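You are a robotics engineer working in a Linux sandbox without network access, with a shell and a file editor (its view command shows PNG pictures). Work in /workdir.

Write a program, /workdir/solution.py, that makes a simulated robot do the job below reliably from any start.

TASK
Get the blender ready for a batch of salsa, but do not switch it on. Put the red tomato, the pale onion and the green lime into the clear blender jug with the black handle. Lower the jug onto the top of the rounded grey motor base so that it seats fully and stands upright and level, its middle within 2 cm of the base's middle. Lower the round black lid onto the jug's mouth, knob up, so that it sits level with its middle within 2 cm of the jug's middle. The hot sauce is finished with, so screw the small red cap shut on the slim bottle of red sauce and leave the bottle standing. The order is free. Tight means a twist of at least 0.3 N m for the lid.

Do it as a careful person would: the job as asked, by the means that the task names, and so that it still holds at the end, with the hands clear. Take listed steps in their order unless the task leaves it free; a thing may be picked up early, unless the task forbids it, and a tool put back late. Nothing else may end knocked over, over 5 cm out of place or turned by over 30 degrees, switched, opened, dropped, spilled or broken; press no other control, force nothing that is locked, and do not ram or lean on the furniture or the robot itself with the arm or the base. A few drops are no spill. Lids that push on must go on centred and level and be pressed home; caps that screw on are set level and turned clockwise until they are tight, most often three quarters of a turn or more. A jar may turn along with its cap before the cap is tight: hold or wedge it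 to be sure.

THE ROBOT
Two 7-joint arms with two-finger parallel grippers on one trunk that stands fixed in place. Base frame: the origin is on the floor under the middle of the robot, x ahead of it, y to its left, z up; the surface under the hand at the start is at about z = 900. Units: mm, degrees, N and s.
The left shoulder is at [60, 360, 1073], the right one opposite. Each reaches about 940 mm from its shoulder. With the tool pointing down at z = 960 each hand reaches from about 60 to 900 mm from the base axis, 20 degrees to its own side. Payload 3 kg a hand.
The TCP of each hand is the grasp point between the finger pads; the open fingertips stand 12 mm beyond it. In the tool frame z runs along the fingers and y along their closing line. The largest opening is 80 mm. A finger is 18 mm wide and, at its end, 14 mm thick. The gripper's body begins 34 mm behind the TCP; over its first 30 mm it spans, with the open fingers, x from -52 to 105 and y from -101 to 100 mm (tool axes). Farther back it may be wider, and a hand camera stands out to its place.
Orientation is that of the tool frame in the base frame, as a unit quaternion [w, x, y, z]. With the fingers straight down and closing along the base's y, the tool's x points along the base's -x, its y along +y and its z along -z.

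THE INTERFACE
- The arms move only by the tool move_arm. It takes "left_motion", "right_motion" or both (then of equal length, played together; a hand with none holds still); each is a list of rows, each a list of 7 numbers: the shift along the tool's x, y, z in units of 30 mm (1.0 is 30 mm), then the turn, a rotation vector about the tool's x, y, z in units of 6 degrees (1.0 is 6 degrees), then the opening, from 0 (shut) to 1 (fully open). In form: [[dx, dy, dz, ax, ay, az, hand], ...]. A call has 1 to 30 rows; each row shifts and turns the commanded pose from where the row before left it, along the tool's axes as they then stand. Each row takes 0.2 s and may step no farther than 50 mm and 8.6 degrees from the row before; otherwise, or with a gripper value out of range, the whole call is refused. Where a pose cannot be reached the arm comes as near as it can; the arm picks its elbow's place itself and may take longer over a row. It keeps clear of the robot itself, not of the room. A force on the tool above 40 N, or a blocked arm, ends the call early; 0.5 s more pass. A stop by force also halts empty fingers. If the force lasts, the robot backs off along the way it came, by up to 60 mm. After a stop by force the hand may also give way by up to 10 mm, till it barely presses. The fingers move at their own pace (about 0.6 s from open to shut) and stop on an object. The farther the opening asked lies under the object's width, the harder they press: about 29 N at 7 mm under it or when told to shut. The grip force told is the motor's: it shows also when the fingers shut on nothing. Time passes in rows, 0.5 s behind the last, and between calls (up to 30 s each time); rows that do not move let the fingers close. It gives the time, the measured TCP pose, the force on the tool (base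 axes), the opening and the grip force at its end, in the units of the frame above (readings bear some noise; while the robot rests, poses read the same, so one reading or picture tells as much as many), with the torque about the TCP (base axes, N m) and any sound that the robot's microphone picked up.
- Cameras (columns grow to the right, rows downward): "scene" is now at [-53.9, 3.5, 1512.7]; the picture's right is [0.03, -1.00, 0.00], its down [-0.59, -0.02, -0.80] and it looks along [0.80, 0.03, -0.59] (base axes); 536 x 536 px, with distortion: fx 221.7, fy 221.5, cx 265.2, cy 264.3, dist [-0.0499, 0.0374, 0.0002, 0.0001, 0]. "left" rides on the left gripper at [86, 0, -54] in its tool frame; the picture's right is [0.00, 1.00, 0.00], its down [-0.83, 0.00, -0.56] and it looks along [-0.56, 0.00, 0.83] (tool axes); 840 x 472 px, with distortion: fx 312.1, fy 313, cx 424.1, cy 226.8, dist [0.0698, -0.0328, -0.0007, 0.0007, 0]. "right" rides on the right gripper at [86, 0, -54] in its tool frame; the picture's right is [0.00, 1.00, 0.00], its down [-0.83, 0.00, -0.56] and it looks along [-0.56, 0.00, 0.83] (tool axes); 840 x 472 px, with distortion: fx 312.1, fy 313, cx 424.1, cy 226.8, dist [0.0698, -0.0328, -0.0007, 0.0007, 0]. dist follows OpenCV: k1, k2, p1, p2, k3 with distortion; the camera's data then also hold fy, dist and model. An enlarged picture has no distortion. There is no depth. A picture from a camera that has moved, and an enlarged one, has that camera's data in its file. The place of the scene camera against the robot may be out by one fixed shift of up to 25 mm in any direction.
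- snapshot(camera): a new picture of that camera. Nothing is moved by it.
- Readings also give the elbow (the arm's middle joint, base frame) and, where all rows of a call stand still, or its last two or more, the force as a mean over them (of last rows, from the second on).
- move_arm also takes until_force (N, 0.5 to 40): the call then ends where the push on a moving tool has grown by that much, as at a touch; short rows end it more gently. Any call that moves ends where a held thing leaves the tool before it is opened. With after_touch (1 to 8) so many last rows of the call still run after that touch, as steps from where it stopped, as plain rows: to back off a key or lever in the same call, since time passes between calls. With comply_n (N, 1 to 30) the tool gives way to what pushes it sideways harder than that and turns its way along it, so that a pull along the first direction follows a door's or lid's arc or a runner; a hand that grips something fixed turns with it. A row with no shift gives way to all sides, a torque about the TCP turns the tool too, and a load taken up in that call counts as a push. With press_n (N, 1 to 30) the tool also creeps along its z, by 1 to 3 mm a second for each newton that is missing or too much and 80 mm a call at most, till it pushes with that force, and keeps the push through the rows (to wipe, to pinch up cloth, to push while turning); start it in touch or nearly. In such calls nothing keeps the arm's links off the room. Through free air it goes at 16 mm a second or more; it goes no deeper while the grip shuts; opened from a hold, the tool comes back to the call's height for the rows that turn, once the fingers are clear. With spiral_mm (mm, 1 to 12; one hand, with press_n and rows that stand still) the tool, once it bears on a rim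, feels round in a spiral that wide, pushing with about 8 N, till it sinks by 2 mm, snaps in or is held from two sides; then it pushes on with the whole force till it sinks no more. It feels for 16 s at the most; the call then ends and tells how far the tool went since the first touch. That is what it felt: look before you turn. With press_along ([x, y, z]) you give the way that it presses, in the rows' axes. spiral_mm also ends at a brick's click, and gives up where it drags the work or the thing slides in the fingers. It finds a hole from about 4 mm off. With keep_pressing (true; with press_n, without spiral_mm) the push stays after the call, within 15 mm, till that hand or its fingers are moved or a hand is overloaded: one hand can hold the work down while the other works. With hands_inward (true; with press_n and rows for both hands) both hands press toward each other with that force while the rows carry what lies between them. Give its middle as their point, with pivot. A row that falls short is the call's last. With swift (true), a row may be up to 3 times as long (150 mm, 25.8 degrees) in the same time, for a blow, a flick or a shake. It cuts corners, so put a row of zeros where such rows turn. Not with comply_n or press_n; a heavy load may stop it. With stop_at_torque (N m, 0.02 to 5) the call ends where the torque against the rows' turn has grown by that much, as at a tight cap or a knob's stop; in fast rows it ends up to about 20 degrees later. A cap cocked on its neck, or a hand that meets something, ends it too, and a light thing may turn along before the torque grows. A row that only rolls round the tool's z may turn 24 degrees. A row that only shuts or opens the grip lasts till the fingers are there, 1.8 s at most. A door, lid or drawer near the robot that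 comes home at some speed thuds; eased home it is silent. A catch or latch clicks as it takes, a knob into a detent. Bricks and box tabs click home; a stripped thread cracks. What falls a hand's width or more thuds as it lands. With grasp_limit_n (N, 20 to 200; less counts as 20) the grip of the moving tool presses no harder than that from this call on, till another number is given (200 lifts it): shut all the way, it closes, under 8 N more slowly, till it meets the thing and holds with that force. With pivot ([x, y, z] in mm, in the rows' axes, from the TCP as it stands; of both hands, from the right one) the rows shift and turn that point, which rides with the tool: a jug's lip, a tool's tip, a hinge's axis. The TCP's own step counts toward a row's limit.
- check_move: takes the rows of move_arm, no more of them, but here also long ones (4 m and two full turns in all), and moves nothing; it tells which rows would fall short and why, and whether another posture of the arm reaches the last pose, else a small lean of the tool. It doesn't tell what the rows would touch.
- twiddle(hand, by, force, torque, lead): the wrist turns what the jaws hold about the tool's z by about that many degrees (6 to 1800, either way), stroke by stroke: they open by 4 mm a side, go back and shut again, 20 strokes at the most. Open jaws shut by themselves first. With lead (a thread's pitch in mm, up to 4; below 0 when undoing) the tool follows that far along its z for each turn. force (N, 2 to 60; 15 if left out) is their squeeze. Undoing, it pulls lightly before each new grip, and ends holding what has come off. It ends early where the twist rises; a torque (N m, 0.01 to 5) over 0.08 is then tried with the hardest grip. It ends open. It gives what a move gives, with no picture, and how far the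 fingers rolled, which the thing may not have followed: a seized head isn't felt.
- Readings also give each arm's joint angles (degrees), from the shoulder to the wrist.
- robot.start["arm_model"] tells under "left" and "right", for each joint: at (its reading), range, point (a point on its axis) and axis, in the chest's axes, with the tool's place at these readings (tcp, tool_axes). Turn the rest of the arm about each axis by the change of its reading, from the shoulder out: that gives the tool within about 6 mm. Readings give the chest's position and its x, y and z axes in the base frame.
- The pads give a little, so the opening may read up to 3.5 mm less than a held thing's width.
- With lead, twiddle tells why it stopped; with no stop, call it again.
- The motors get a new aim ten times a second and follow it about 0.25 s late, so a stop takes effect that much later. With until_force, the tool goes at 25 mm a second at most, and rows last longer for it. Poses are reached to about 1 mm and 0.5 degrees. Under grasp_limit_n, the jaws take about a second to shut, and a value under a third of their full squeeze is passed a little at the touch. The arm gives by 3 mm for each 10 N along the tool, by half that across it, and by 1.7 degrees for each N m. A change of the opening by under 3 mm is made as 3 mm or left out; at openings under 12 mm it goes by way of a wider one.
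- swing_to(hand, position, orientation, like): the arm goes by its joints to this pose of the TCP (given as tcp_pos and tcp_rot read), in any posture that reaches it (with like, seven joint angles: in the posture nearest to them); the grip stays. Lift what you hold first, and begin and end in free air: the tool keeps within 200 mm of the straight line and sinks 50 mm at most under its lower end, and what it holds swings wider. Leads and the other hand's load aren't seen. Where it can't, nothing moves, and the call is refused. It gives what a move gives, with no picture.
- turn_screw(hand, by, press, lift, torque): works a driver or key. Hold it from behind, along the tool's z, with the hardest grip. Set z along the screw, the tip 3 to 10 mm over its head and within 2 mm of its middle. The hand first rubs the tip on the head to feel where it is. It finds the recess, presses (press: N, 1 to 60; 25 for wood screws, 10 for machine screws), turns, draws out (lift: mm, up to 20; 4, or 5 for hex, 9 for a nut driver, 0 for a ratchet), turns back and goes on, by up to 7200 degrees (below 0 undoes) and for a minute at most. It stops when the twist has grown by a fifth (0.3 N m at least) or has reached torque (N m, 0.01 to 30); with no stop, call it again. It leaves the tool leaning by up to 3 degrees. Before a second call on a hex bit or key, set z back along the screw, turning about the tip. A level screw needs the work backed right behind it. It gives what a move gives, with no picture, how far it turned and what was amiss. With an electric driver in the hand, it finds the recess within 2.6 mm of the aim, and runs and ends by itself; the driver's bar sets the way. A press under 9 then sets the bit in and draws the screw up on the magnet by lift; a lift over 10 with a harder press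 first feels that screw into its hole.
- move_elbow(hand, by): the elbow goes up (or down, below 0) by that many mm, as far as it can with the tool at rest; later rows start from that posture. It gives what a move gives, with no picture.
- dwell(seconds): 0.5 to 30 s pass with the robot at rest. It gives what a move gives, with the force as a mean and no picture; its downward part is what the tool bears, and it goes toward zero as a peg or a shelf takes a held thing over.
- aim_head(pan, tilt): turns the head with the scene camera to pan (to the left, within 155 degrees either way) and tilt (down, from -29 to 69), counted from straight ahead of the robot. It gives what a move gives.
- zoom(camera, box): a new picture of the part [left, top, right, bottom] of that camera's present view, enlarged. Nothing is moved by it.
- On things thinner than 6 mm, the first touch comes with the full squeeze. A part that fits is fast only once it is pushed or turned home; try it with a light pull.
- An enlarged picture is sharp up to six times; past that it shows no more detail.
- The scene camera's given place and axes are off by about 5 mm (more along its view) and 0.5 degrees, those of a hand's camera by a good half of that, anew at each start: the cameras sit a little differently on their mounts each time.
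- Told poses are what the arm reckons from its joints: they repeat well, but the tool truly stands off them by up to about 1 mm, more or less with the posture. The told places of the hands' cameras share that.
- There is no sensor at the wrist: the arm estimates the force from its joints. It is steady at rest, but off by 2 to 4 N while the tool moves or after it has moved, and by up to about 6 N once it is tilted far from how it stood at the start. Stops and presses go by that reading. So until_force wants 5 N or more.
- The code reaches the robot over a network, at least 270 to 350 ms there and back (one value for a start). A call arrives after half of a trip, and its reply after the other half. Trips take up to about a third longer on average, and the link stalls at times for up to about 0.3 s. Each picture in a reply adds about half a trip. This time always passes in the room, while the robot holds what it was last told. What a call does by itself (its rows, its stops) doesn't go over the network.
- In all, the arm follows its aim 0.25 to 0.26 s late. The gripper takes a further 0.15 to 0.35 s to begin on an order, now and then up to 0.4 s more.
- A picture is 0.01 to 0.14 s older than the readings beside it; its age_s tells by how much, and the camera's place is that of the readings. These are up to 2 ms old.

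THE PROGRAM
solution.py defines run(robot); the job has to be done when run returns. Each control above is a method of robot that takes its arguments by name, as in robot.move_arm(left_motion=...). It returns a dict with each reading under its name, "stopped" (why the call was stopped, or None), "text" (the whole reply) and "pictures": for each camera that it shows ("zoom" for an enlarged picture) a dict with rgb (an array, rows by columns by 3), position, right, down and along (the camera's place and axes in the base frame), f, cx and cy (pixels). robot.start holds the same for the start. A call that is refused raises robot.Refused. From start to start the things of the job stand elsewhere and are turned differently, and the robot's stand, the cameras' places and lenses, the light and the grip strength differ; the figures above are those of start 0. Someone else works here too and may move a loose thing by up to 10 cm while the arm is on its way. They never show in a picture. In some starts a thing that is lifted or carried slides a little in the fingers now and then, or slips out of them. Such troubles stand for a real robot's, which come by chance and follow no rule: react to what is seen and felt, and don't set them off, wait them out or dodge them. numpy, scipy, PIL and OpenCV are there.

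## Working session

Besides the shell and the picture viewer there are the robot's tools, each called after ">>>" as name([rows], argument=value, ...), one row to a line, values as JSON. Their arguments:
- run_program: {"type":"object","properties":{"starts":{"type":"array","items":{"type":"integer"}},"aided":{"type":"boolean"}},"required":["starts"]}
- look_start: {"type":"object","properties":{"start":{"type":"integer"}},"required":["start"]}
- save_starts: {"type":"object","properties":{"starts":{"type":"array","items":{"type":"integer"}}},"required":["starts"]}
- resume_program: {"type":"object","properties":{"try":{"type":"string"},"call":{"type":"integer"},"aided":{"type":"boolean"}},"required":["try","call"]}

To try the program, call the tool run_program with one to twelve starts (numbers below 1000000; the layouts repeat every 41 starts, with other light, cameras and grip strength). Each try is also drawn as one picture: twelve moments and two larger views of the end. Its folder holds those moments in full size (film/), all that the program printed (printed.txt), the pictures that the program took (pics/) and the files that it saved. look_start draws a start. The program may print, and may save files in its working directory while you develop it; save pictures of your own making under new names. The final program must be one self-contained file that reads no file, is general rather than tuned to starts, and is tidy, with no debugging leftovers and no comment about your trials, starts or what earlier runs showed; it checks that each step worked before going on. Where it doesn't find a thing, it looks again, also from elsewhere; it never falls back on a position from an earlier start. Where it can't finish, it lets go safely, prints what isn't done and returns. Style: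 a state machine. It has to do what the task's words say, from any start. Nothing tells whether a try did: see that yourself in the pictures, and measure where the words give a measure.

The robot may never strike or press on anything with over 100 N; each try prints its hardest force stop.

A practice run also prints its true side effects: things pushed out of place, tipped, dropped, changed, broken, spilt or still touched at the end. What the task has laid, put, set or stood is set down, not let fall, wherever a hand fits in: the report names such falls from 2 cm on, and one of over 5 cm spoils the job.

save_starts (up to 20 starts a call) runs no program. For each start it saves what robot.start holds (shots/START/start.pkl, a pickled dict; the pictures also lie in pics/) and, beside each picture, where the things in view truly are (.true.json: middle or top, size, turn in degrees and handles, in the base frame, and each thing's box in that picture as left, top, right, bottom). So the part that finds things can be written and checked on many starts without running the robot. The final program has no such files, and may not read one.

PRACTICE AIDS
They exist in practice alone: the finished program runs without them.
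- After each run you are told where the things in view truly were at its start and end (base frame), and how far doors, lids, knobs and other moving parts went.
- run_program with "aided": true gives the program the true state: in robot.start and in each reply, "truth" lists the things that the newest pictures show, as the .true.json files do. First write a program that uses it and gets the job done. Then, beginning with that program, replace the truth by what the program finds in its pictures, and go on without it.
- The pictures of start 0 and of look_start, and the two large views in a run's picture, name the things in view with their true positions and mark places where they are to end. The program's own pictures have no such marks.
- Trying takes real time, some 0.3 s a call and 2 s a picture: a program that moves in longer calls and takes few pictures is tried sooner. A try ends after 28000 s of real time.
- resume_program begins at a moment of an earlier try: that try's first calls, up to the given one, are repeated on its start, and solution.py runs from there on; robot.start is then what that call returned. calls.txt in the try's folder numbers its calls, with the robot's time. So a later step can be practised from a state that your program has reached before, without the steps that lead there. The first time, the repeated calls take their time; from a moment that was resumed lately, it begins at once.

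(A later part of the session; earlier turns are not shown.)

```bash
cd /workdir; cat src/c_model.py; cat dev/debug_tail.py; cat dev/build.sh dev/lg.sh
```

```text
# ---------------------------------------------------------------- the arms and the room

JUG_HEIGHT, BASE_HEIGHT, LID_PLUG, NECK_HEIGHT, CAP_SEAT = 205, 150, 12, 183, 187


def hand_balls(opening):
    """Balls (x, y, z, radius) in the tool frame that fill the gripper, its camera and the flange."""
    balls = [(-41, 0, -57, 14), (-41, 0, -71, 14), (91, 0, -66, 27), (60, 0, -82, 14),
             (0, 0, -128, 46), (0, 0, -160, 46)]
    for side in (-1, 1):
        balls += [(0, side * (opening / 2 + y), z, r) for y, z, r in ((7, 3.5, 9), (12, -11, 10), (14, -26, 11))]
        balls += [(0, side * 70, -126, 30)]
    balls += [(x, y, -44, 10) for x in (-10, 10) for y in np.linspace(-92, 92, 12)]
    balls += [(0, y, z, r) for z, r in ((-62, 24), (-88, 27)) for y in np.linspace(r - 102, 102 - r, 6)]
    return np.array(balls, float)


class Arm:
    """Kinematics of one arm, for many postures at once."""

    def __init__(self, start, hand):
        model, chest = start["arm_model"][hand], np.array(start["chest axes"], float)
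        self.rest = np.array(model["at"], float)
        self.low, self.high = np.array(model["range"], float).T
        self.point = start["chest position"] + np.array(model["point"]) @ chest
        self.axis = unit(np.array(model["axis"]) @ chest)
        self.tcp = start["chest position"] + np.array(model["tcp"]) @ chest
        self.tool = Rotation.from_matrix((np.array(model["tool_axes"]) @ chest).T).as_matrix()
        self.shoulder = self.point[0]
        p, a, flange = self.point, self.axis, self.tcp - 207 * self.tool[:, 2]
        forearm, inner = a[4] * np.sign((p[3] - p[4]) @ a[4]), -a[5] * np.sign(p[0, 1])
        balls = [(2, p[0] + t * (p[2] - p[0]), 72) for t in (0.3, 0.65, 1)]
        balls += [(3, p[3] + s * a[3], 70) for s in (-40, 40)]
        balls += [(4, p[4] + s * forearm, 66) for s in (310, 230, 160)]
        balls += [(4, p[4] + s * forearm + t * inner, r) for s, r in ((85, 56), (0, 60)) for t in (0, 68)]
        balls += [(5, flange, 54), (5, flange - 42 * self.tool[:, 2], 50), (5, (flange + p[4]) / 2, 58)]
        self.link, self.ball, self.radius = (np.array(column) for column in zip(*balls))

    def frames(self, q):
        rot, shift = np.eye(3), np.zeros(3)
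        rots, shifts = [], []
        for j in range(7):
            turn = spin(self.axis[j], q[:, j] - self.rest[j])
            shift = shift + apply(rot, self.point[j] - turn @ self.point[j])
            rot = rot @ turn
            rots.append(rot)
            shifts.append(shift)
        return np.stack(rots, 1), np.stack(shifts, 1)

    def pose(self, q):
        rot, shift = self.frames(q)
        return rot[:, 6] @ self.tcp + shift[:, 6], rot[:, 6] @ self.tool

    def link_balls(self, q):
        rot, shift = self.frames(q)
        return apply(rot[:, self.link], self.ball) + shift[:, self.link]

    def follow(self, q, place, axes, rounds, free_roll=False):
        """Least joint motion towards the poses; gives the postures and how far they miss."""
        for _ in range(rounds):
            rot, shift = self.frames(q)
            tcp, axis = rot[:, 6] @ self.tcp + shift[:, 6], apply(rot, self.axis)
            lever = tcp[:, None] - apply(rot, self.point) - shift
            jac = np.concatenate([np.cross(axis, lever) / 300, axis], 2)
            miss = np.hstack([(place - tcp) / 300, rotvec(axes @ (rot[:, 6] @ self.tool).swapaxes(1, 2))])
            step = (jac @ np.linalg.solve(jac.swapaxes(1, 2) @ jac + 3e-4 * np.eye(6), miss[..., None]))[..., 0]
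            q = q + np.degrees(step) * np.minimum(1, 0.5 / (np.abs(step).max(1, keepdims=True) + 1e-9))
            if free_roll:
                middle = (self.low[6] + self.high[6]) / 2
                q[:, 6] = middle + wrap(q[:, 6] - middle)
            q = np.clip(q, self.low, self.high)
        return q, 300 * norm(miss)

    def postures(self, place, axes, rng):
        """One posture for each pose, found from a random elbow-up one."""
        q = rng.normal((0, 20, 0, 90, 0, 70, 0), (0, 15, 30, 15, 45, 20, 0), (len(place), 7))
        q[:, 0] = self.axis[0, 2] * bearing(place - self.shoulder) - 0.8 * q[:, 2]
        roll = rotvec(self.pose(q)[1].swapaxes(1, 2) @ axes)[:, 2]
        q[:, 6] += np.degrees(roll) * np.sign(self.axis[6] @ self.tool[:, 2])
        return self.follow(q, place, axes, 22, free_roll=True)

    def slack(self, q):
        """Degrees left to the nearest joint limit, or to the stretched elbow."""
        return np.minimum(np.minimum(q - self.low, self.high - q).min(1), q[:, 3] - 27)


# Furniture as boxes in the room's frame: microwave, its dial, its handle, wall, wall cupboard, its handles, oven.
BOXES = np.array([((72, 602, 0), (465, 1102, 1192)), ((56, 625, 0), (78, 700, 1090)),
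                  ((22, 722, 0), (78, 772, 1180)), ((645, -2000, 0), (900, 2000, 2500)),
                  ((372, 140, 1492), (900, 1060, 2500)), ((350, 500, 1540), (400, 630, 2500)),
                  ((0, -1500, 0), (900, -640, 1285))], np.float32)

# Each thing as upright rings about its foot: (offset along its yaw, inner and outer radius, bottom, top).
RINGS = {
    "tomato": [(0, 0, 33, 0, 54)], "lime": [(0, 0, 28, 0, 46)], "onion": [(0, 0, 37, 0, 58), (0, 0, 15, 0, 78)],
    "lid": [(0, 0, 74, 0, 24), (0, 0, 26, 0, 39)], "cap": [(0, 0, 14, 0, 18)],
    "bottle": [(0, 0, 24, 0, 115), (0, 0, 15, 0, 188)],
    "base": [(0, 0, 85, 0, 115), (0, 0, 73, 0, 150)], "dial": [(0, 0, 104, 65, 105)],
    "jug": [(0, 0, 63, 0, 110), (0, 64, 68.5, 60, 205)],
    "handle": [(106, 0, 11, 80, 188), (85, 0, 11, 168, 188), (85, 0, 11, 65, 100)],
}
OWNERS = {"handle": "jug", "dial": "base"}


def circle_of_balls(count, offset, height, radius):
    return [(*(offset * heading(a))[:2], height, radius) for a in np.arange(count) * 360 / count]


# Each thing as balls about its foot, for when it is carried.
LOADS = {
    "tomato": [(0, 0, 27, 33)], "lime": [(0, 0, 25, 28)], "onion": [(0, 0, 35, 38)], "cap": [(0, 0, 12, 14)],
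    "lid": circle_of_balls(16, 63, 11, 11) + circle_of_balls(6, 30, 14, 14),
    "bottle": circle_of_balls(5, 14, 10, 10) + [(0, 0, h, 25) for h in (35, 65, 95, 125)],
    "jug": circle_of_balls(10, 40, 12, 12) + circle_of_balls(8, 38, 52, 25)
           + [(0, 0, h, 68) for h in (100, 135, 170)] + [(106, 0, h, 13) for h in (90, 115, 140, 175)],
}


class World:
    """Where the room and the things are believed to be."""

    def __init__(self):
        self.origin, self.turn = np.zeros(3), 0.0
        self.place, self.yaw = {}, {}

    def to_room(self, points):
        return (points - self.origin) @ spin(UP, self.turn)

    def from_room(self, points):
        return points @ spin(UP, -self.turn) + self.origin

    def on_counter(self, points, margin=0):
        x, y = np.moveaxis(self.to_room(points)[..., :2], -1, 0)
        beside = (y < 606 - margin) | (x < 76 - margin)
        return (x > margin) & (x < 680 - margin) & (y > margin) & (y < 800) & beside

    def supposing(self, name, place):
        other = copy.deepcopy(self)
        other.place[name] = place
        return other

    def with_blender_ready(self):
        other = self.supposing("jug", self.place["base"] + BASE_HEIGHT * UP)
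        other.place = {name: place for name, place in other.place.items() if name not in FRUITS}
        other.place["lid"], other.yaw["lid"] = other.place["jug"] + (JUG_HEIGHT - LID_PLUG) * UP, 0
        other.yaw["jug"] = bearing(other.place["base"] - other.place["bottle"])
        return other

    def rings(self, skip=()):
        """The things and the post of the head as rings: x, y, inner and outer radius, bottom, top, least gap.

        The base's dial may face any way, so its ring is only to be avoided where that can be done."""
        rings = [(-54, 0, 0, 90, 0, 1600, -np.inf)]
        for name, parts in RINGS.items():
            owner = OWNERS.get(name, name)
            if owner in self.place and name not in skip:
                foot, ahead = self.place[owner], heading(self.yaw[owner])
                rings += [(*(foot + d * ahead)[:2], r0, r1, foot[2] + h0, foot[2] + h1, 4 if name == "dial" else -np.inf)
                          for d, r0, r1, h0, h1 in parts]
        return rings

    def free_spots(self, name, radius):
        """Places on the counter with room for a thing, and the gap around it at each."""
        room = grid(np.arange(radius + 25, 340, 20), np.arange(radius + 25, 590 - radius, 20), [COUNTER])
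        base = self.to_room(self.place["base"])
        on_cord = (room[:, 0] > base[0]) & (np.abs(room[:, 1] - base[1]) < radius + 100)
        spots = self.from_room(room[~on_cord])
        gap = np.full(len(spots), 150.0)
        for x, y, _, outer, *_ in self.rings(held(name)):
            gap = np.minimum(gap, norm(spots[:, :2] - (x, y)) - outer - radius)
        return spots[gap > 12], gap[gap > 12]

    def clearance(self, centres, radii, rings, others=None):
        """Least gap, for each row of balls, to the room, the rings and other balls; 60 counts as far."""
        points = centres.reshape(-1, 3).astype(np.float32)
        radius = np.broadcast_to(radii, centres.shape[:2]).ravel().astype(np.float32)
        gap = np.minimum(4 * (points[:, 2] - radius - COUNTER), 60)
        room = self.to_room(points).astype(np.float32).T
        x, y, z = np.ascontiguousarray(points.T)
        reach = radius + 60
        for low, high in BOXES:
            out = [np.maximum(np.maximum(low[i] - room[i], room[i] - high[i]), 0) for i in range(3)]
            gap = np.minimum(gap, np.sqrt(out[0] ** 2 + out[1] ** 2 + out[2] ** 2) - radius)
        for cx, cy, r0, r1, z0, z1, least in rings:
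            near = np.flatnonzero((z - reach < z1) & (np.abs(y - cy) < reach + r1))
            rho = np.hypot(x[near] - cx, y[near] - cy)
            out = np.hypot(np.maximum(np.maximum(r0 - rho, rho - r1), 0),
                           np.maximum(np.maximum(z0 - z[near], z[near] - z1), 0))
            gap[near] = np.minimum(gap[near], np.maximum(out - radius[near], least))
        if others is not None:
            low, high = others[:, :3].min(0) - 130, others[:, :3].max(0) + 130
            near = np.flatnonzero(((points > low - radius[:, None]) & (points < high + radius[:, None])).all(1))
            for ball in others.astype(np.float32):
                gap[near] = np.minimum(gap[near], norm(points[near] - ball[:3]) - ball[3] - radius[near])
        return gap.reshape(centres.shape[:2]).min(1)


# ======== practice-only logging
import json, time, os
np.set_printoptions(precision=1, suppress=True, linewidth=220)
_N={'tomato':'tomato','onion':'onion','lime':'lime','lid':'blender lid','jug':'blender jug','base':'blender','bottle':'hot sauce bottle','cap':'lid','cap top':'lid','cap on':'hot sauce bottle','bottle side':'hot sauce bottle','neck':'hot sauce bottle'}
_log=open('log.txt','w'); _T={}; _n=[0]; _shots={}; _clock=[0]
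def L(*a): print(f'{_n[0]:3d} {_clock[0]:6.1f}',*a,file=_log,flush=True)
def _tp(n):
    t=_T.get(_N[n])
    if t is None: return None
    p=np.array(t['centre'],float)
    if n=='jug': p=p-25*heading(t['yaw'])
    p[2]=t['foot_top_z'][0]; return p
_call=Body.call
def _c(self,control,**a):
    _n[0]+=1
    try: r=_call(self,control,**a)
    except Trouble as e: L('REFUSED',e); raise
    _clock[0]=self.now['clock']
    if control=='snapshot':
        _T.clear()
        for t in self.now.get('truth') or []: _T[t['name']]=t
        h=a['camera']; _shots[_n[0]]=dict(hand=h,shift=list(map(float,self.shift[h])),cast=list(map(float,self.cast[h])),truth=dict(_T),pos=self.now[h+'_tcp_pos'],rot=self.now[h+'_tcp_rot'],opening=self.now[h+'_opening'])
        json.dump(_shots,open('shots.json','w'))
    else:
        h=a.get('hand') or ('left' if 'left_motion' in a else 'right')
        L('   ',control,h,self.read(h,'tcp_pos'),'op',self.read(h,'opening'),'gf',self.read(h,'grip_force'),'F',self.read(h,'ft_force'),'q',self.posture(h).round().astype(int),('dq %.0f'%np.abs(self.posture(h)-a['like']).max()) if 'like' in a else '',(r or '')[:110], {k:v for k,v in self.now.items() if k in('fingers rolled','strokes')} or '',[l for l in self.now['text'].split('\n') if not l.startswith(('left','right','clock','chest','head','stopped'))] or '')
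    return r
Body.call=_c
_refine=refine; _quiet=[0]
def refine(views,name,place,yaw,reach):
    r=_refine(views,name,place,yaw,reach)
    if not _quiet[0]:
        t=_tp(name); L('  SEE',name,'%.2f'%r[2],'at',r[0],'moved',r[0]-place,'err',None if t is None else r[0]-t,'tilt',_T.get(_N[name],{}).get('tilt'))
    else: _sc.append('%s %.2f'%(name,r[2]) if reach==10 else '')
    return r
_sc=[]
_sl=slide_in_fingers
def slide_in_fingers(view,name,foot):
    r=_sl(view,name,foot); t=_tp(name); L('  SEE slide',name,'%.2f'%r[1],'drop',r[0],'belief err',None if t is None else foot-t,'tilt',_T.get(_N[name],{}).get('tilt')); return r
_sj=standing_jug
def standing_jug(view,foot,reach,filled):
    r=_sj(view,foot,reach,filled); t=_tp('jug'); L('  SEE jug rim','F' if filled else 'E','%.2f'%r[1],'at',r[0],'moved',r[0]-foot,'err',None if t is None else r[0]-t,'tilt',_T.get(_N['jug'],{}).get('tilt')); return r
_hj=hanging_jug
def hanging_jug(view,middle,drop):
    r=_hj(view,middle,drop); t=_T.get(_N['jug'],{}); R=Rotation.from_rotvec(np.cross(UP,r[1])).as_matrix(); L('  SEE jug hanging','%.2f'%r[2],'at',r[0],'lean %.1f'%np.degrees(np.arccos(r[1][2])),'middle err',None if not t else r[0]+R@(102.5*UP+25*heading(t['yaw']))-t['centre'],'tilt',t.get('tilt')); return r
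_fj=fruit_in_jug
def fruit_in_jug(view,name,foot):
    r=_fj(view,name,foot); L('  SEE in jug',name,'%.2f'%r); return r
_ft=Job.find_things
def _f(self,views,names):
    _quiet[0]=1; _ft(self,views,names); _quiet[0]=0
    L('  FOUND',' '.join(f'{n}{(self.world.place[n]-_tp(n)).round().astype(int)}' if _tp(n) is not None else f'{n}@{self.world.place[n].round().astype(int)}' for n in self.world.place),'lost',self.lost); L('  CONF',' '.join(x for x in _sc if x)); _sc.clear()
Job.find_things=_f
_search=search
def search(views,name,tiles,allowed):
    r=_search(views,name,tiles,allowed); t=_tp(name); L('  SEARCH',name,len(views),'%.2f'%r[2],r[0],'true',t); return r
def _wrap(name):
    f=getattr(Job,name)
    def g(self):
        t0=time.process_time(); L(name.upper())
        try: r=f(self)
        except Trouble as e: L('TROUBLE',name,e); raise
        if name=='orient': L('room',self.world.origin,self.world.turn,self.body.shift)
        if name=='choose' and r=='reach':
            p=self.plan; L('PLAN',self.steps[0],p.name,'->',p.goal,p.hand,'cost %.0f'%p.cost,'lean',p.get('lean'),'place',p.place,'end',p.get('end'),'cpu %.0f'%(time.process_time()-t0))
        return r
    setattr(Job,name,g)
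for _s in 'orient survey choose reach grasp carry lower seat release screw recover give_up report'.split(): _wrap(_s)
#!/bin/bash
cd /workdir; cat src/a_head.py src/b_vision.py src/c_model.py src/d_plan.py src/e_job.py > solution.py
[ "$1" = final ] || cat dev/debug_tail.py >> solution.py
python3 -m py_compile solution.py && wc -l solution.py
#!/bin/bash
# lg.sh run [pattern] : log without swings
grep -v "swing_to\|SURVEY\|CHOOSE\| REACH\| GRASP" /workdir/runs/$1*/log.txt | sed "s/{'fingers rolled.*}//; s/ q \[[^]]*\]//" | cut -c1-${W:-190}
```

```bash
cd /workdir; cat src/d_plan.py
```

```text
# ---------------------------------------------------------------- planning

APPROACH, LIFT, HOVER = 90, 22, 24
CAMERA_PLACE = np.array([86.0, 0, -54])
CAMERA_AXES = np.array([(0, 1, 0), (-0.8266, 0, -0.5628), (-0.5628, 0, 0.8266)])

# For each thing: opening on the way in, the leans of the tool that suit it, the best lean, the cost per degree off it.
GRIPS = {
    "tomato": (80, (-30, -15, 0, 15, 30, 45), 15, 0.1), "lime": (76, (-30, -15, 0, 15, 30, 45), 15, 0.1),
    "onion": (80, (-30, 0, 15, 30, 40, 50), 40, 0.6), "lid": (78, (-20, 0, 12, 25, 35, 43, 50), 12, 0.3),
    "cap": (52, (-25, -12, 0, 12, 25, 40), 0, 0.4), "bottle": (56, (-33, -24, -12, 0), -12, 0.15),
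    "jug": (40, (-20, -10, 0, 10, 20, 30, 38, 45), 0, 0.8),
}


class Batch(dict):
    """Equally long arrays that describe candidate motions, one row each."""

    __getattr__ = dict.__getitem__

    def take(self, index):
        return Batch({key: value[index] for key, value in self.items()})

    def best(self, count, rng=None):
        """The cheapest possible rows; with rng, a varied choice among the cheap ones."""
        cost = self.cost if rng is None else self.cost + rng.exponential(12, len(self.cost))
        order = np.argsort(cost)[:count]
        return self.take(order[np.isfinite(cost[order])])

    def times(self, count):
        return self.take(np.repeat(np.arange(len(self.cost)), count))


def penalty(value, least, enough, weight):
    return np.where(value < least, np.inf, weight * np.maximum(enough - value, 0))


def between(start, end, count):
    """Poses along the straight line and the shortest turn from one pose to another."""
    turn = rotvec(end[1] @ np.swapaxes(start[1], -1, -2))
    return [(start[0] + t * (end[0] - start[0]), Rotation.from_rotvec(t * turn).as_matrix() @ start[1])
            for t in np.arange(1, count + 1) / count]


def steps(start, end, shift, turn):
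    angle = np.degrees(norm(rotvec(end[1] @ np.swapaxes(start[1], -1, -2))))
    return int(np.ceil(max(np.max(norm(end[0] - start[0])) / shift, np.max(angle) / turn, 1)))


def grasps(name, yaw_of_thing):
    """Ways to take a thing: tool axes, the TCP's offset from the thing's foot, and a cost."""
    _, leans, best_lean, weight = GRIPS[name]
    yaw, lean, side = grid(np.arange(0, 360, 10), leans, (-1, 1) if name == "jug" else (0,)).T
    axes, tilt = tool_axes(yaw, lean, 180), np.radians(np.abs(lean))
    tip = 12 * np.cos(tilt) + 9 * np.sin(tilt)
    cost = weight * np.abs(lean - best_lean)
    short, height = 0 * yaw, 0 * yaw
    if name == "jug":
        height += JUG_HEIGHT - 27 + 0.33 * np.abs(lean)
        pinch = 66.5 * side[:, None] * axes[:, :, 1]
        cost += penalty(np.abs(wrap(bearing(pinch) - yaw_of_thing)), 35, 60, 0.3)
        cost += penalty(np.abs(wrap(bearing(pinch + axes @ CAMERA_PLACE) - yaw_of_thing)), 22, 40, 0.6)
    elif name == "onion":
        height, short = height + 32, np.maximum(5, 46 * np.cos(tilt) - 32)
    elif name == "lime":
        height += 23
        cost += 0.5 * np.maximum(np.abs(wrap(2 * (yaw - yaw_of_thing))) / 2 - 15, 0)
    else:
        height += {"tomato": 27, "lid": 26.5 + tip, "cap": 3.5 + tip, "bottle": 169}[name]
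        short += 2 * (name == "tomato")
    offset = height[:, None] * UP - short[:, None] * axes[:, :, 2] + 66.5 * side[:, None] * axes[:, :, 1]
    return Batch(axes=axes, offset=offset, lean=lean, cost=cost)


def load_in_tool(name, yaw_of_thing, axes, offset):
    """The balls of a held thing, in the tool frame of each grasp."""
    balls = np.array(LOADS[name], float)
    centres = (balls[:, :3] @ spin(UP, yaw_of_thing).T - offset[:, None]) @ axes
    return np.concatenate([centres, np.broadcast_to(balls[:, 3:], centres.shape[:2] + (1,))], -1)


def held(name):
    return (name, "handle") if name == "jug" else (name,)


class Planner:
    """Tries many candidate motions of one arm on the model and keeps the best."""

    def __init__(self, world, arm, other_arm, other_posture, rng):
        self.world, self.arm, self.rng = world, arm, rng
        q = other_posture[None]
        place, axes = other_arm.pose(q)
        gripper = np.array([(0, y, z, r) for y in (-72, -24, 24, 72) for z, r in ((-55, 28), (-100, 32))]
                           + [(0, -30, -10, 22), (0, 30, -10, 22), (-41, 0, -64, 18), (91, 0, -66, 27), (0, 0, -150, 48)], float)
        gripper[:, :3] = place + gripper[:, :3] @ axes[0].T
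        self.others = np.vstack([np.c_[other_arm.link_balls(q)[0], other_arm.radius + 10], gripper])
        self.extra_rings = []

    def tool_gap(self, place, axes, opening, skip=(), load=None):
        balls = np.broadcast_to(hand_balls(opening), (len(place),) + hand_balls(opening).shape)
        if load is not None:
            balls = np.concatenate([balls, load], 1)
        centres = place[:, None] + balls[..., :3] @ axes.swapaxes(1, 2)
        return self.world.clearance(centres, balls[..., 3], self.world.rings(skip), self.others)

    def arm_gap(self, q, skip=()):
        rings = self.world.rings(skip) + self.extra_rings
        return self.world.clearance(self.arm.link_balls(q), self.arm.radius, rings, self.others)

    def posture_cost(self, q, miss, skip=()):
        return (penalty(-miss, -3, -3, 0) + penalty(self.arm.slack(q), 4, 18, 1.5)
                + penalty(self.arm_gap(q, skip), 0, 30, 0.8))

    def with_postures(self, batch, place, axes, tries, skip=()):
        """The batch with several postures for the pose of each row."""
        batch = batch.times(tries)
        if len(batch.cost):
            q, miss = self.arm.postures(np.repeat(place, tries, 0), np.repeat(axes, tries, 0), self.rng)
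            odd = 0.08 * np.abs(q[:, 2]) + 0.04 * np.abs(q[:, 4])
            batch.update(q=q, cost=batch.cost + self.posture_cost(q, miss, skip) + odd)
        return batch

    def trace(self, q, poses, opening, skip=(), load=None):
        """Follows straight moves through the poses; gives the last postures and the worst cost on the way."""
        q, worst = q.copy(), np.zeros(len(q))
        least = np.minimum(self.tool_gap(*poses[0], opening, skip, load) - 0.5, 3)
        for start, end in zip(poses, poses[1:]):
            for place, axes in between(start, end, steps(start, end, 35, 12)):
                live = np.flatnonzero(np.isfinite(worst))
                if len(live):
                    q[live], miss = self.arm.follow(q[live], place[live], axes[live], 3)
                    gap = self.tool_gap(place[live], axes[live], opening, skip, None if load is None else load[live])
                    cost = self.posture_cost(q[live], miss, skip) + penalty(gap, least[live], 22, 1.5)
                    worst[live] = np.maximum(worst[live], cost)
        return q, worst

    def approaches(self, batch, opening, skip, tries=3, distance=APPROACH, count=400):
        """Of poses to arrive at along the tool's axis, those that can be done; q_before is where that begins."""
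        batch = batch.take(norm(batch.place - 207 * batch.axes[:, :, 2] - self.arm.shoulder) < 800)
        if len(batch.cost):
            batch["cost"] = batch.cost + penalty(self.tool_gap(batch.place, batch.axes, opening, skip), 3, 15, 1)
            batch = batch.best(count)
        batch = self.with_postures(batch, batch.place, batch.axes, tries, skip).best(count, self.rng)
        if len(batch.cost):
            before = batch.place - distance * batch.axes[:, :, 2]
            q, cost = self.trace(batch.q, [(batch.place, batch.axes), (before, batch.axes)], opening, skip)
            batch.update(before=before, q_before=q, cost=batch.cost + cost)
        return batch.best(count)

    def carries(self, name, batch, goals, count=240):
        """Paths for a thing, from grasps (q, place, axes, offset, lean) to goals for its foot (foot, cost)."""
        opening, skip = GRIPS[name][0], held(name)
        batch = Batch(batch, load=load_in_tool(name, self.world.yaw[name], batch.axes, batch.offset))
        batch = batch.times(max(12, 1500 // len(batch.cost)))
        size = len(batch.cost)
        goal = goals.take(self.rng.integers(len(goals.cost), size=size))
        turn = bearing(goal.foot - self.arm.shoulder) - bearing(batch.place - self.arm.shoulder)
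        turn = np.clip(turn * self.rng.random(size) + self.rng.normal(0, 40, size), -150, 150)
        twist = spin(UP, turn)
        end_axes, end = twist @ batch.axes, goal.foot + apply(twist, batch.offset)
        if "lean" in goals:
            end_axes = tool_axes(bearing(-np.cross(UP, end_axes[:, :, 1])), goal.lean, 180)
            end = goal.foot + apply(end_axes @ batch.axes.swapaxes(1, 2), batch.offset - 27 * UP) + 27 * UP
        gap = self.tool_gap(end, end_axes, opening, skip)
        cost = batch.cost + goal.cost + 0.05 * np.abs(turn) + penalty(gap, 3, 10, 1.5)
        if name == "jug":
            handle = goal.foot + 106 * heading(self.world.yaw[name] + turn)
            for other in {"bottle", "cap"} & set(self.world.place):
                cost += penalty(norm(flat(handle - self.world.place[other])), 0, 170, 0.15)
        batch.update(end=end, end_axes=end_axes, foot=goal.foot, turn=turn, cost=cost)
        batch = batch.best(size)
        if len(batch.cost):
            q, miss = self.arm.follow(batch.q, batch.end + HOVER * UP, batch.end_axes, 14)
            batch["cost"] = batch.cost + self.posture_cost(q, miss, skip)
            batch = batch.best(count // 6, self.rng)
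        if len(batch.cost):
            batch = self._route(batch.times(count // len(batch.cost)), name)
        return batch

    def _route(self, batch, name):
        opening, skip, size = GRIPS[name][0], held(name), len(batch.cost)
        lifted, hover = batch.place + LIFT * UP, batch.end + HOVER * UP
        rise = self.rng.choice([0, 0, 25, 50, 90, 150, 220], size)
        level = np.maximum(lifted[:, 2], hover[:, 2]) + rise
        corners = []
        for point in (lifted, hover):
            back = self.rng.choice([0, 0, 50, 110, 190], size)[:, None] * unit(flat(self.arm.shoulder - point))
            corners.append(flat(point) + back + level[:, None] * UP)
        corners[1][:, 2] -= self.rng.choice([0, 1], size) * rise * (hover[:, 2] > lifted[:, 2] + 100)
        path = np.stack([lifted, *corners, hover], 1)
        poses = [(path[:, i], batch.axes if i < 2 else batch.end_axes) for i in range(4)]
        q, _ = self.arm.follow(batch.q, lifted, batch.axes, 3)
        q, carrying = self.trace(q, poses, opening, skip, batch.load)
        away = batch.end - 60 * batch.end_axes[:, :, 2]
        q_away, leaving = self.trace(q, [(p, batch.end_axes) for p in (hover, batch.end, away)], opening, skip)
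        length = norm(np.diff(path, axis=1)).sum(1)
        batch.update(path=path, q_end=q, cost=batch.cost + carrying + 0.3 * leaving + 0.02 * length + 0.05 * rise)
        return batch.best(5)

    def fetches(self, name):
        batch = grasps(name, self.world.yaw[name])
        batch["place"] = self.world.place[name] + batch.offset
        return self.approaches(batch, GRIPS[name][0], (name,))

    def transfer(self, name, goals):
        """The best ways, if any, to take a thing from where it is to one of the goals."""
        batch = self.fetches(name)
        if len(batch.cost):
            batch = self.carries(name, batch.best(125, self.rng), goals)
        return batch

    def stations(self, foot):
        """Postures with the fingers straight down on the cap of a bottle that stands at foot."""
        yaw = np.arange(0, 360, 20.0)
        offset = np.tile(CAP_SEAT * UP, (len(yaw), 1))
        batch = Batch(axes=tool_axes(yaw), offset=offset, place=foot + offset, cost=0 * yaw)
        gap = self.tool_gap(batch.place, batch.axes, 44, ("bottle", "cap"))
        batch["cost"] = batch.cost + penalty(gap.min(), 6, 20, 1.5)
        batch = self.approaches(batch, GRIPS["cap"][0], ("bottle", "cap"), 2, 45)
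        if len(batch.cost):
            batch["cost"] = batch.cost + 0.05 * np.abs(batch.q[:, 6] - (self.arm.low[6] + self.arm.high[6]) / 2)
        return batch.best(3, self.rng)

    def holds(self, foot):
        """Ways to hold the standing bottle from the side, under a hand that turns above it."""
        yaw, lean = grid(bearing(foot - self.arm.shoulder) + span(100, 10), (60, 64)).T
        offset = 87 * UP - 5 * heading(yaw)
        batch = Batch(axes=tool_axes(yaw, lean), offset=offset, place=foot + offset, cost=0 * yaw)
        self.extra_rings = [(foot[0], foot[1], 0, 105, foot[2] + 218, foot[2] + 330, -np.inf)]
        batch = self.approaches(batch, 72, ("bottle", "cap"), tries=6)
        self.extra_rings = []
        return batch

    def free_path(self, q_from, q_to, q_rest, margin):
        """Postures to pass through from one posture to another, a margin clear of all; None if none is found."""
        nodes = [q_from[None], q_to[None], q_rest[None]]
        for q in (q_from, q_to):
            place, axes = self.arm.pose(q[None])
            rise, back = grid((0, 80, 180, 320), (0, 120, 260)).T
            place = place + rise[:, None] * UP + back[:, None] * unit(flat(self.arm.shoulder - place))
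            nodes.append(self.arm.follow(np.tile(q, (len(place), 1)), place, axes, 12)[0][1:])
        nodes = np.vstack(nodes)
        mixed = nodes[self.rng.integers(len(nodes), size=(2, 60))].mean(0) + self.rng.normal(0, 15, (60, 7))
        nodes = np.vstack([nodes, np.clip(mixed, self.arm.low + 5, self.arm.high - 5)])
        gaps = self.body_gap(nodes)
        keep = (gaps > margin + 3) | (np.arange(len(nodes)) < 2)
        nodes, gaps = nodes[keep], gaps[keep]
        length = norm((nodes[:, None] - nodes) * (1, 1, 1, 1, 0.6, 0.6, 0.3)) + 15
        checked = set()
        for _ in range(300):
            previous = dijkstra(length, indices=1, return_predecessors=True)[1]
            if previous[0] < 0:
                break
            route = [0]
            while route[-1] != 1:
                route.append(previous[route[-1]])
            for a, b in zip(route, route[1:]):
                if (a, b) not in checked:
                    line = np.linspace(nodes[a], nodes[b], int(length[a, b] / 3))
                    from_ends = norm(self.arm.pose(line)[0][:, None] - self.arm.pose(line[[0, -1]])[0])
                    wanted = np.minimum((gaps[[a, b]] - 3 + 0.15 * from_ends).min(1), margin)
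                    if (self.body_gap(line) < wanted).any():
                        length[a, b] = length[b, a] = 0
                        break
                    checked.add((a, b))
            else:
                return nodes[route]
        return None

    def body_gap(self, q):
        return np.minimum(self.tool_gap(*self.arm.pose(q), 80), self.arm_gap(q))

    def viewpoint(self, target, eyes, q_now):
        """A posture and pose from which the hand camera, at one of the eyes, looks at the target; or None."""
        eye = np.repeat(eyes, 12, 0)
        along = unit(target - eye)
        right = unit(np.cross(along, heading(np.tile(np.arange(0, 360, 30), len(eyes)))))
        camera = np.stack([right, np.cross(along, right), along], 1)
        axes = camera.swapaxes(1, 2) @ CAMERA_AXES
        place = eye - axes @ CAMERA_PLACE
        cost = penalty(self.tool_gap(place, axes, 80), 25, 45, 1) + 25 * (1 + axes[:, 2, 2])
        batch = Batch(place=place, axes=axes, cost=cost).best(150)
        batch = self.with_postures(batch, batch.place, batch.axes, 2).best(300)
        if len(batch.cost):
            batch["cost"] = batch.cost + 0.1 * norm((batch.q - q_now) * (1, 1, 1, 1, 0.6, 0.6, 0.3))
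            return batch.best(1).take(0)
        return None


def goal_at(foot):
    return Batch(foot=np.array([foot]), cost=np.zeros(1))


def cost_of(plan):
    return np.inf if plan is None else plan.cost


def radius_of(name):
    return max(ring[2] for ring in RINGS[name])


def spread(spots, cost, count):
    """The cheapest spots that are not close to one another."""
    chosen = []
    for i in np.argsort(cost):
        if len(chosen) < count and all(norm(spots[i] - spots[j]) > 50 for j in chosen):
            chosen.append(i)
    return spots[chosen]


class Tactics:
    """Chooses which hand does a step and how. A plan is one row of a batch, with its hand, thing and goal."""

    def __init__(self, start):
        self.arms = {hand: Arm(start, hand) for hand in HANDS}
        self.rng = np.random.default_rng(0)
        self.rest = {}

    def aim_rest(self, target):
        """Resting postures, out of each other's way, from which both hand cameras overlook the target."""
        for hand, side in zip(HANDS, (1, -1)):
            place = np.array([[310, 330 * side, 1400.0]])
            axes = tool_axes(0.6 * bearing(target - place), -5)
            self.rest[hand] = self.arms[hand].follow(np.array([[0, -25, 0, 100, 0, 105, 0.0]]), place, axes, 25)[0][0]

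    def planner(self, world, hand, other_posture=None):
        other_posture = self.rest[OTHER[hand]] if other_posture is None else other_posture
        return Planner(world, self.arms[hand], self.arms[OTHER[hand]], other_posture, self.rng)

    def direct(self, world, name, goals, goal):
        plans = [(hand, self.planner(world, hand).transfer(name, goals)) for hand in HANDS]
        plans = [Batch(batch.take(0), hand=hand, name=name, goal=goal) for hand, batch in plans if len(batch.cost)]
        return min(plans, key=lambda plan: plan.cost, default=None)

    def to_best_spot(self, world, name, spots, costs):
        costs = np.array(costs, float)
        goals = Batch(foot=spots, cost=costs).best(6)
        return self.direct(world, name, goals, "counter") if len(goals.cost) else None

    def transfer(self, world, name, goals, goal):
        """A plan to the goal; where that is out of reach or tight, one to a spot from which it is easier."""
        plan = self.direct(world, name, goals, goal)
        if cost_of(plan) > 75:
            spots, gap = world.free_spots(name, radius_of(name))
            spots = spread(spots, 0.1 * norm(flat(spots) - (500, 0, 0)) + np.maximum(60 - gap, 0), 6)
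            onward = [self.direct(world.supposing(name, spot), name, goals, goal) for spot in spots]
            relay = self.to_best_spot(world, name, spots, [cost_of(step) + 25 for step in onward])
            if cost_of(relay) < cost_of(plan):
                return relay
        return plan

    def fetch_cost(self, world, name):
        return min(np.min(self.planner(world, hand).fetches(name).cost, initial=np.inf) for hand in HANDS)

    def onto_base(self, world):
        """A plan to put the jug on the base; or first, to move a thing that the jug would shut in there."""
        top = world.place["base"] + BASE_HEIGHT * UP
        later = world.supposing("jug", top)
        for name in ("lid",) + FRUITS:
            if name in world.place and self.fetch_cost(later, name) > max(60, self.fetch_cost(world, name) + 25):
                spots, gap = world.free_spots(name, radius_of(name))
                spots = spread(spots, np.maximum(40 - gap, 0) - 0.1 * norm(flat(spots - top)), 6)
                costs = [self.fetch_cost(later.supposing(name, spot), name) for spot in spots]
                plan = self.to_best_spot(world, name, spots, np.where(np.array(costs) < 45, costs, np.inf))
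                if plan is not None:
                    return plan
        return self.transfer(world, "jug", goal_at(top), "base")

    def onto_jug(self, world):
        return self.transfer(world, "lid", goal_at(world.place["jug"] + JUG_HEIGHT * UP), "jug")

    def into_jug(self, world, name):
        lean, height = grid((0, 15, 30, 45, 55), (-14, -6, 2, 10, 18)).T
        foot = world.place["jug"] + (JUG_HEIGHT - 27 + height)[:, None] * UP
        return self.transfer(world, name, Batch(foot=foot, lean=lean, cost=0.8 * height + 0.1 * lean), "jug")

    def screwing(self, world, tries=1):
        """A plan for one hand to hold the bottle where it stands and the other to turn the cap, or None."""
        plans, foot = [], world.place["bottle"]
        for hand in HANDS * tries:
            turns = self.planner(world, OTHER[hand]).stations(foot)
            for turn in map(turns.take, range(len(turns.cost))):
                hold = self.planner(world, hand, turn.q).holds(foot)
                if len(hold.cost):
                    plans.append(Batch(hold.take(0), hand=hand, name="bottle", goal="held", turn=turn,
                                       cost=turn.cost + hold.cost[0]))
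                    break
        return min(plans, key=lambda plan: plan.cost, default=None)

    def onto_bottle(self, world):
        """A plan to set the cap on the bottle; or first, to bring the bottle where both hands can work on it.

        Its total is the cost of all the work on the sauce."""
        def capping(world, transfer):
            return transfer(world, "cap", goal_at(world.place["bottle"] + NECK_HEIGHT * UP), "bottle")

        plans, here = [], self.screwing(world, 2)
        plan = here and capping(world, self.transfer)
        if plan:
            plans.append(Batch(plan, total=here.cost + plan.cost))
        if not plans or plans[0].total > 100:
            spots, gap = world.free_spots("bottle", radius_of("bottle"))
            apart = norm(flat(spots - world.place["cap"]))
            cost = np.maximum(100 - gap, 0) + np.maximum(150 - apart, 0) + 0.06 * norm(flat(spots) - (500, -50, 0))
            spots = spread(spots, cost, 14)
            there = [self.screwing(world.supposing("bottle", spot)) for spot in spots]
            move = self.to_best_spot(world, "bottle", spots, [cost_of(plan) for plan in there])
            if move and norm(move.foot - world.place["bottle"]) > 40:
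                onward = capping(world.supposing("bottle", move.foot), self.direct)
                plans.append(Batch(move, total=move.cost + min(cost_of(onward), 150) + 50))
        return min(plans, key=lambda plan: plan.total, default=None)

    def sauce_goes_first(self, world):
        """Whether the sauce is easier to shut now than once the jug stands on the base."""
        now, later = (self.onto_bottle(state) for state in (world, world.with_blender_ready()))
        return now is not None and (later is None or now.total + 5 < later.total)

    def back_to(self, world, name, home):
        shifts = grid(span(20, 10), span(20, 10), [0])
        shifts = shifts[world.on_counter(home + shifts, radius_of(name)) | (norm(shifts) == 0)]
        return self.direct(world, name, Batch(foot=home + shifts, cost=0.5 * norm(shifts)), "home")
```

```bash
cd /workdir; ls runs | tail -30; for s in 0 6 7 8 9 10; do echo "== $s"; awk '/PLAN .* (tomato|lime|onion) ->/{p=1} /PLAN/&&!/(tomato|lime|onion) ->/{p=0} p' runs/025_start$s/log.txt | awk '/PLAN/{print $5,$6,$7,$8,$11,$12} /GRASP/{g=1} /CARRY/{g=0;c=1} /TROUBLE/{print "   TROUBLE"} g&&/move_arm/{match($0,/op [0-9.]+ gf [-0-9.]+/); printf "   %s", substr($0,RSTART,RLENGTH)} c&&/move_arm/{match($0,/op [0-9.]+ gf [-0-9.]+/); print " | ", substr($0,RSTART,RLENGTH); c=0}'; done
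```

```text
010_start0
010_start41
011_start4
012_start0
013_start3
014_start13
014_start36
015_start0
016_start0
016_start4
017_start0
018_start0
019_start0
019_start1
019_start3
020_start0
020_start1
020_start2
020_start4
020_start5
021_start5
022_start5
023_start5
024_start5
025_start0
025_start10
025_start6
025_start7
025_start8
025_start9
== 0
onion -> jug right lean 40.0
   op 72.2 gf 22.7 |  op 72.2 gf 23.1
lime -> jug right lean 0.0
   op 44.0 gf 16.7 |  op 44.0 gf 15.9
tomato -> jug right lean 0.0
   op 64.4 gf 1.1   op 67.3 gf 0.0   op 64.0 gf 1.9 |  op 64.4 gf 1.6
== 6
onion -> jug right lean 30.0
   op 70.8 gf 26.8 |  op 70.8 gf 26.8
lime -> jug right lean -15.0
   op 44.4 gf 15.8 |  op 44.4 gf 16.5
tomato -> jug right lean 0.0
   op 64.2 gf 0.4   op 67.2 gf 0.1   op 63.7 gf 1.2   op 66.7 gf 0.1   op 63.2 gf 2.4 |  op 63.2 gf 2.1
   TROUBLE
== 7
onion -> jug left lean 15.0
   op 70.7 gf 43.3 |  op 70.3 gf 41.9
lime -> jug right lean 0.0
   op 44.8 gf 34.0 |  op 44.8 gf 34.0
tomato -> jug right lean 15.0
   op 58.1 gf 16.8   op 64.0 gf 0.0   op 68.1 gf 0.1   op 64.0 gf 0.0   op 67.0 gf 0.1   op 61.0 gf 2.8 |  op 61.0 gf 3.1
== 8
onion -> jug right lean 30.0
   op 71.1 gf 39.2 |  op 71.1 gf 38.6
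lime -> jug right lean 0.0
   op 45.2 gf 32.0 |  op 45.2 gf 31.6
tomato -> jug right lean 0.0
   op 64.2 gf 0.5   op 67.3 gf 0.0   op 63.5 gf 1.1   op 66.5 gf 0.0   op 63.1 gf 1.4   op 66.1 gf 0.0   op 61.6 gf 4.5   op 61.6 gf 4.7 |  op 61.6 gf 5.4
== 9
onion -> jug right lean 40.0
   op 71.4 gf 29.5 |  op 71.4 gf 28.7
lime -> jug right lean -15.0
   op 44.9 gf 27.5 |  op 44.9 gf 27.4
tomato -> jug right lean -15.0
   op 64.0 gf 0.8   op 67.1 gf 0.0   op 63.6 gf 1.8 |  op 63.2 gf 0.2
   TROUBLE
tomato -> jug right lean -15.0
   op 64.4 gf 0.3   op 67.5 gf 0.1   op 63.2 gf 2.8   op 63.2 gf 3.2 |  op 63.2 gf 3.4
== 10
onion -> jug right lean 40.0
   op 71.0 gf 37.7 |  op 71.0 gf 37.9
lime -> jug right lean 45.0
   op 45.1 gf 22.2 |  op 45.1 gf 21.8
tomato -> jug right lean 0.0
   op 64.0 gf 0.7   op 67.0 gf 0.0   op 63.3 gf 1.7   op 63.3 gf 1.1   op 66.2 gf 0.0   op 62.9 gf 1.7   op 65.9 gf 0.1   op 62.5 gf 2.3 |  op 62.5 gf 2.6
   TROUBLE
tomato -> jug right lean 30.0
   op 64.0 gf 0.9   op 67.0 gf 0.1   op 63.6 gf 1.4   op 63.6 gf 2.0 |  op 63.3 gf 0.2
   TROUBLE
tomato -> jug right lean -15.0
   op 64.0 gf 0.7   op 67.3 gf 0.1   op 63.6 gf 1.5   op 66.6 gf 0.2   op 62.9 gf 1.5   op 65.9 gf 0.1   op 62.2 gf 2.7   op 62.5 gf 3.0 |  op 61.8 gf 0.1
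   TROUBLE
tomato -> jug right lean -15.0
   op 63.6 gf 0.4   op 67.7 gf 0.0   op 62.2 gf 3.2 |  op 61.8 gf 2.9
```

```bash
cd /workdir; for r in 021_start5 022_start5 023_start5 024_start5; do echo == $r; head -c 2600 runs/$r/printed.txt; echo; done
```

```text
== 021_start5
limit t 188.9 op 58.5 gf 18.8 z 929.3  
dwell t 190.2 op 56.4 gf 16.9 z 929.3  
dwell t 191.5 op 55.5 gf 17.2 z 929.3  
dwell t 193.3 op 55.5 gf 17.7 z 929.3  
dwell t 196.1 op 55.5 gf 16.6 z 929.3  
dwell t 201.9 op 55.5 gf 17.4 z 929.3  
lift t 204.3 op 55.5 gf 17.2 z 1048.8  
dwell t 215.1 op 55.5 gf 17.5 z 1049.0  
dwell t 235.9 op 55.5 gf 17.2 z 1049.0  
down t 238.4 op 55.5 gf 17.3 z 929.1  
open 58 t 240.2 op 58.1 gf 6.7 z 929.1  
open 61 t 241.9 op 61.0 gf 0.7 z 929.0  
open 64 t 243.1 op 63.8 gf 0.1 z 929.0  
open 67 t 244.3 op 66.9 gf 0.0 z 929.0  
open 80 t 245.9 op 80.0 gf 0.1 z 929.0  
lift t 247.6 op 80.0 gf 0.1 z 988.6  

== 022_start5
cmd 67.0 t 189.1 op 67.1 gf 0.0  
   dwell t 190.9 op 67.1 gf 0.0  
cmd 66.0 t 194.3 op 66.1 gf 0.1  
   dwell t 196.1 op 66.1 gf 0.3  
cmd 65.0 t 198.7 op 63.6 gf 2.6  
   dwell t 200.5 op 63.6 gf 3.7  
cmd 64.0 t 203.9 op 64.2 gf 2.6 stopped in row 2 (left hand): the held thing left the tool;  
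   dwell t 205.7 op 64.2 gf 2.5  
cmd 63.0 t 208.9 op 62.1 gf 5.9 stopped in row 2 (left hand): the held thing left the tool;  
   dwell t 210.7 op 62.3 gf 6.3  
cmd 62.0 t 213.3 op 56.4 gf 17.9 stopped in row 2 (left hand): the held thing left the tool;  
   dwell t 215.1 op 61.9 gf 0.7  
cmd 61.0 t 218.0 op 61.2 gf 1.4  
   dwell t 219.8 op 61.2 gf 1.3  
lift t 223.0 op 80.0 gf 0.0  

== 023_start5
0 op 63.5 gf 3.5 STOP | op 63.5 gf 3.5 
1 op 63.3 gf 3.3 STOP | op 63.3 gf 4.1 
2 op 63.5 gf 3.5 STOP | op 63.5 gf 3.7 
3 op 63.5 gf 4.1 STOP | op 63.5 gf 3.4 
4 op 63.6 gf 2.7 STOP | op 63.6 gf 3.4 
5 op 64.2 gf 2.2  | op 64.2 gf 2.5 
6 op 63.5 gf 3.6 STOP | op 63.5 gf 3.7 
7 op 64.0 gf 2.3 STOP | op 64.0 gf 2.1 
8 op 63.5 gf 3.4 STOP | op 63.5 gf 3.9 
9 op 58.0 gf 17.7 STOP | op 63.6 gf 0.1 
10 op 63.6 gf 0.1  | op 63.6 gf 0.1 
11 op 63.6 gf 0.0  | op 63.6 gf 0.1 
12 op 63.6 gf 0.0  | op 63.6 gf 0.1 
13 op 63.6 gf 0.0  | op 63.6 gf 0.1 
14 op 63.6 gf 0.0  | op 63.6 gf 0.1 
15 op 63.6 gf 0.2  | op 63.6 gf 0.1 

== 024_start5
0  65.8: 66.1/0.8 65.2: 65.4/0.7 64.6: 64.8/1.6S>64.8/1.9 64.0: 64.2/2.7
1  65.7: 65.5/1.0 65.1: 63.6/3.0
2  65.6: 65.7/0.6 65.0: 65.2/1.1S>65.2/1.4 64.4: 64.4/2.2
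3  65.5: 65.4/0.0 64.9: 64.4/0.5 64.3: 64.6/0.1 63.7: 63.6/0.4 63.1: 62.9/0.9 62.5: 61.4/3.0S>61.4/3.4
4  65.4: 65.4/0.0 64.8: 64.4/0.0 64.2: 64.4/0.1 63.6: 63.6/0.2 63.0: 62.9/1.4 62.4: 61.4/2.7
5  65.3: 65.4/0.0 64.7: 64.4/0.1 64.1: 64.4/0.1 63.5: 63.5/0.5 62.9: 62.9/1.3 62.3: 61.4/2.9
6  65.8: 65.4/0.1 65.2: 65.4/0.1 64.6: 64.4/0.1 64.0: 64.4/0.1 63.4: 63.6/0.6 62.8: 62.9/1.1S>62.9/1.9 62.2: 62.3/2.2S>62.3/2.2
7  65.7: 65.4/0.0 65.1: 65.4/0.0 64.5: 64.2/0.0 63.9: 64.2/0.1 63.3: 63.3/0.1 62.7: 63.3/0.0 62.1: 60.6/2.5
8  65.6: 65.5/0.0 65.0: 64.6/0.0 64.4: 64.6/0.1 63.8: 63.6/0.1 63.2: 63.6/0.0 62.6: 62.7/0.7 62.0: 61.9/0.8S>61.9/1.3 61.4: 61.4/1.7S>61.6/2.2
9  65.5: 65.5/0.0 64.9: 64.4/0.1 64.3: 64.4/0.0 63.7: 63.5/0.1 63.1: 63.5/0.1 62.5: 62.5/0.5 61.9: 61.9/1.5S>61.9/1.8 61.3: 61.4/2.0
10  65.4: 65.4/0.0 64.8: 64.2/0.1 64.2: 64.2/0.1 63.6: 63.3/0.1 63.0: 63.3/0.0 62.4: 62.5/0.1 61.8: 61.8/1.2 61.2: 61.4/2.0S>61.4/2.5
11  65.3: 65.4/0.1 64.7: 64.2/0.2 64.1: 64.2/0.0 63.5: 63.3/0.1 62.9: 63.3/0.0 62.3: 62.5/0.9 61.7: 61.8/1.6 61.1: 61.4/1.8 60.5: 61.0/3.0
12  65.8: 65.9/0.0 65.2: 65.0/0.0 64.6: 65.0/0.0 64.0: 63.8/0.0 63.4: 63.8/0.0 62.8: 63.1/0.7 62.2: 62.1/0.8 61.6: 61.6/1.4S>61.6/1.7 61.0: 61.2/2.3
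13  65.7: 66.1/0.1 65.1: 65.2/0.0 64.5: 64.0/0.0 63.9: 64.0/0.1 63.3: 63.3/0.5 62.7: 63.3/0.0 62.1: 62.5/0.1 61.5: 61.6/1.0 60.9: 61.0/1.7 60.3: 60.4/2.0
14  65.6: 65.4/0.1 65.0: 65.4/0.1 64.4: 64.4/0.1 63.8: 63.5/0.1 63.2: 63.5/0.0 62.6: 62.3/0.0 62.0: 62.3/0.0 61.4: 61.4/0.0 60.8: 60.6/0.8 60.2: 60.0/1.9S>60.0/2.0
15  65.5: 65.2/0.0 64.9: 65.2/0.1 64.3: 64.0/0.0 63.7: 64.0/0.1 63.1: 63.1/0.1 62.5: 62.1/0.1 61.9: 62.1/0.1 61.3: 61.2/0.7 60.7: 59.3/2.2
16  65.4: 65.2/0.1 64.8: 65.2/0.2 64.2: 64.2/0.1 63.6: 63.3/0.1 63.0: 63.3/0.1 62.4: 62.1/0.1 61.8: 62.1/0.0 61.2: 61.4/0.4 60.6: 60.6/1.4 60.0: 60.0/1.6 59.4: 59.5/3.3
17  65.3: 65.5/0.0 64.7: 64.4/0.0 64.1: 64.4/0.0 63.5: 63.5/0.0 62.9: 62.5/0.0 62.3: 62.5/0.2 61.7: 61.6/0.2 61.1: 59.3/3.1
18  65.8: 65.7/0.1 65.2: 64.8/0.1 64.6: 64.8/0.1 64.0: 63.6/0.1 63.4: 63.6/0.1 62.8: 62.7/0.2 62.2: 61.8/0.0 61.6: 61.8/0.1 61.0: 61.0/1.0 60.4: 60.2/1.0 59.8: 54.5/19.9S>60.2/0.1 59.2: 59.5/0.8 58.6: 58.7/1.1
19  65.7: 65.7/0.0 65.1: 64.8/0.1 64.5: 64.8/0.0 63.9: 63.8/0.0 63.3: 63.8/0.1 62.7: 62.9/0.2 62.1: 61.8/0.1 61.5: 61.8/0.0 60.9: 60.8/0.0 60.3: 60.8/0.1 59.7: 59.9/0.6 59.1: 59.1/1.1 58.5: 58.3/1.5S>58.3/1.1
20  65.6: 65.4/0.0 65.0: 65.4/0.1 64.4: 64.4
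```

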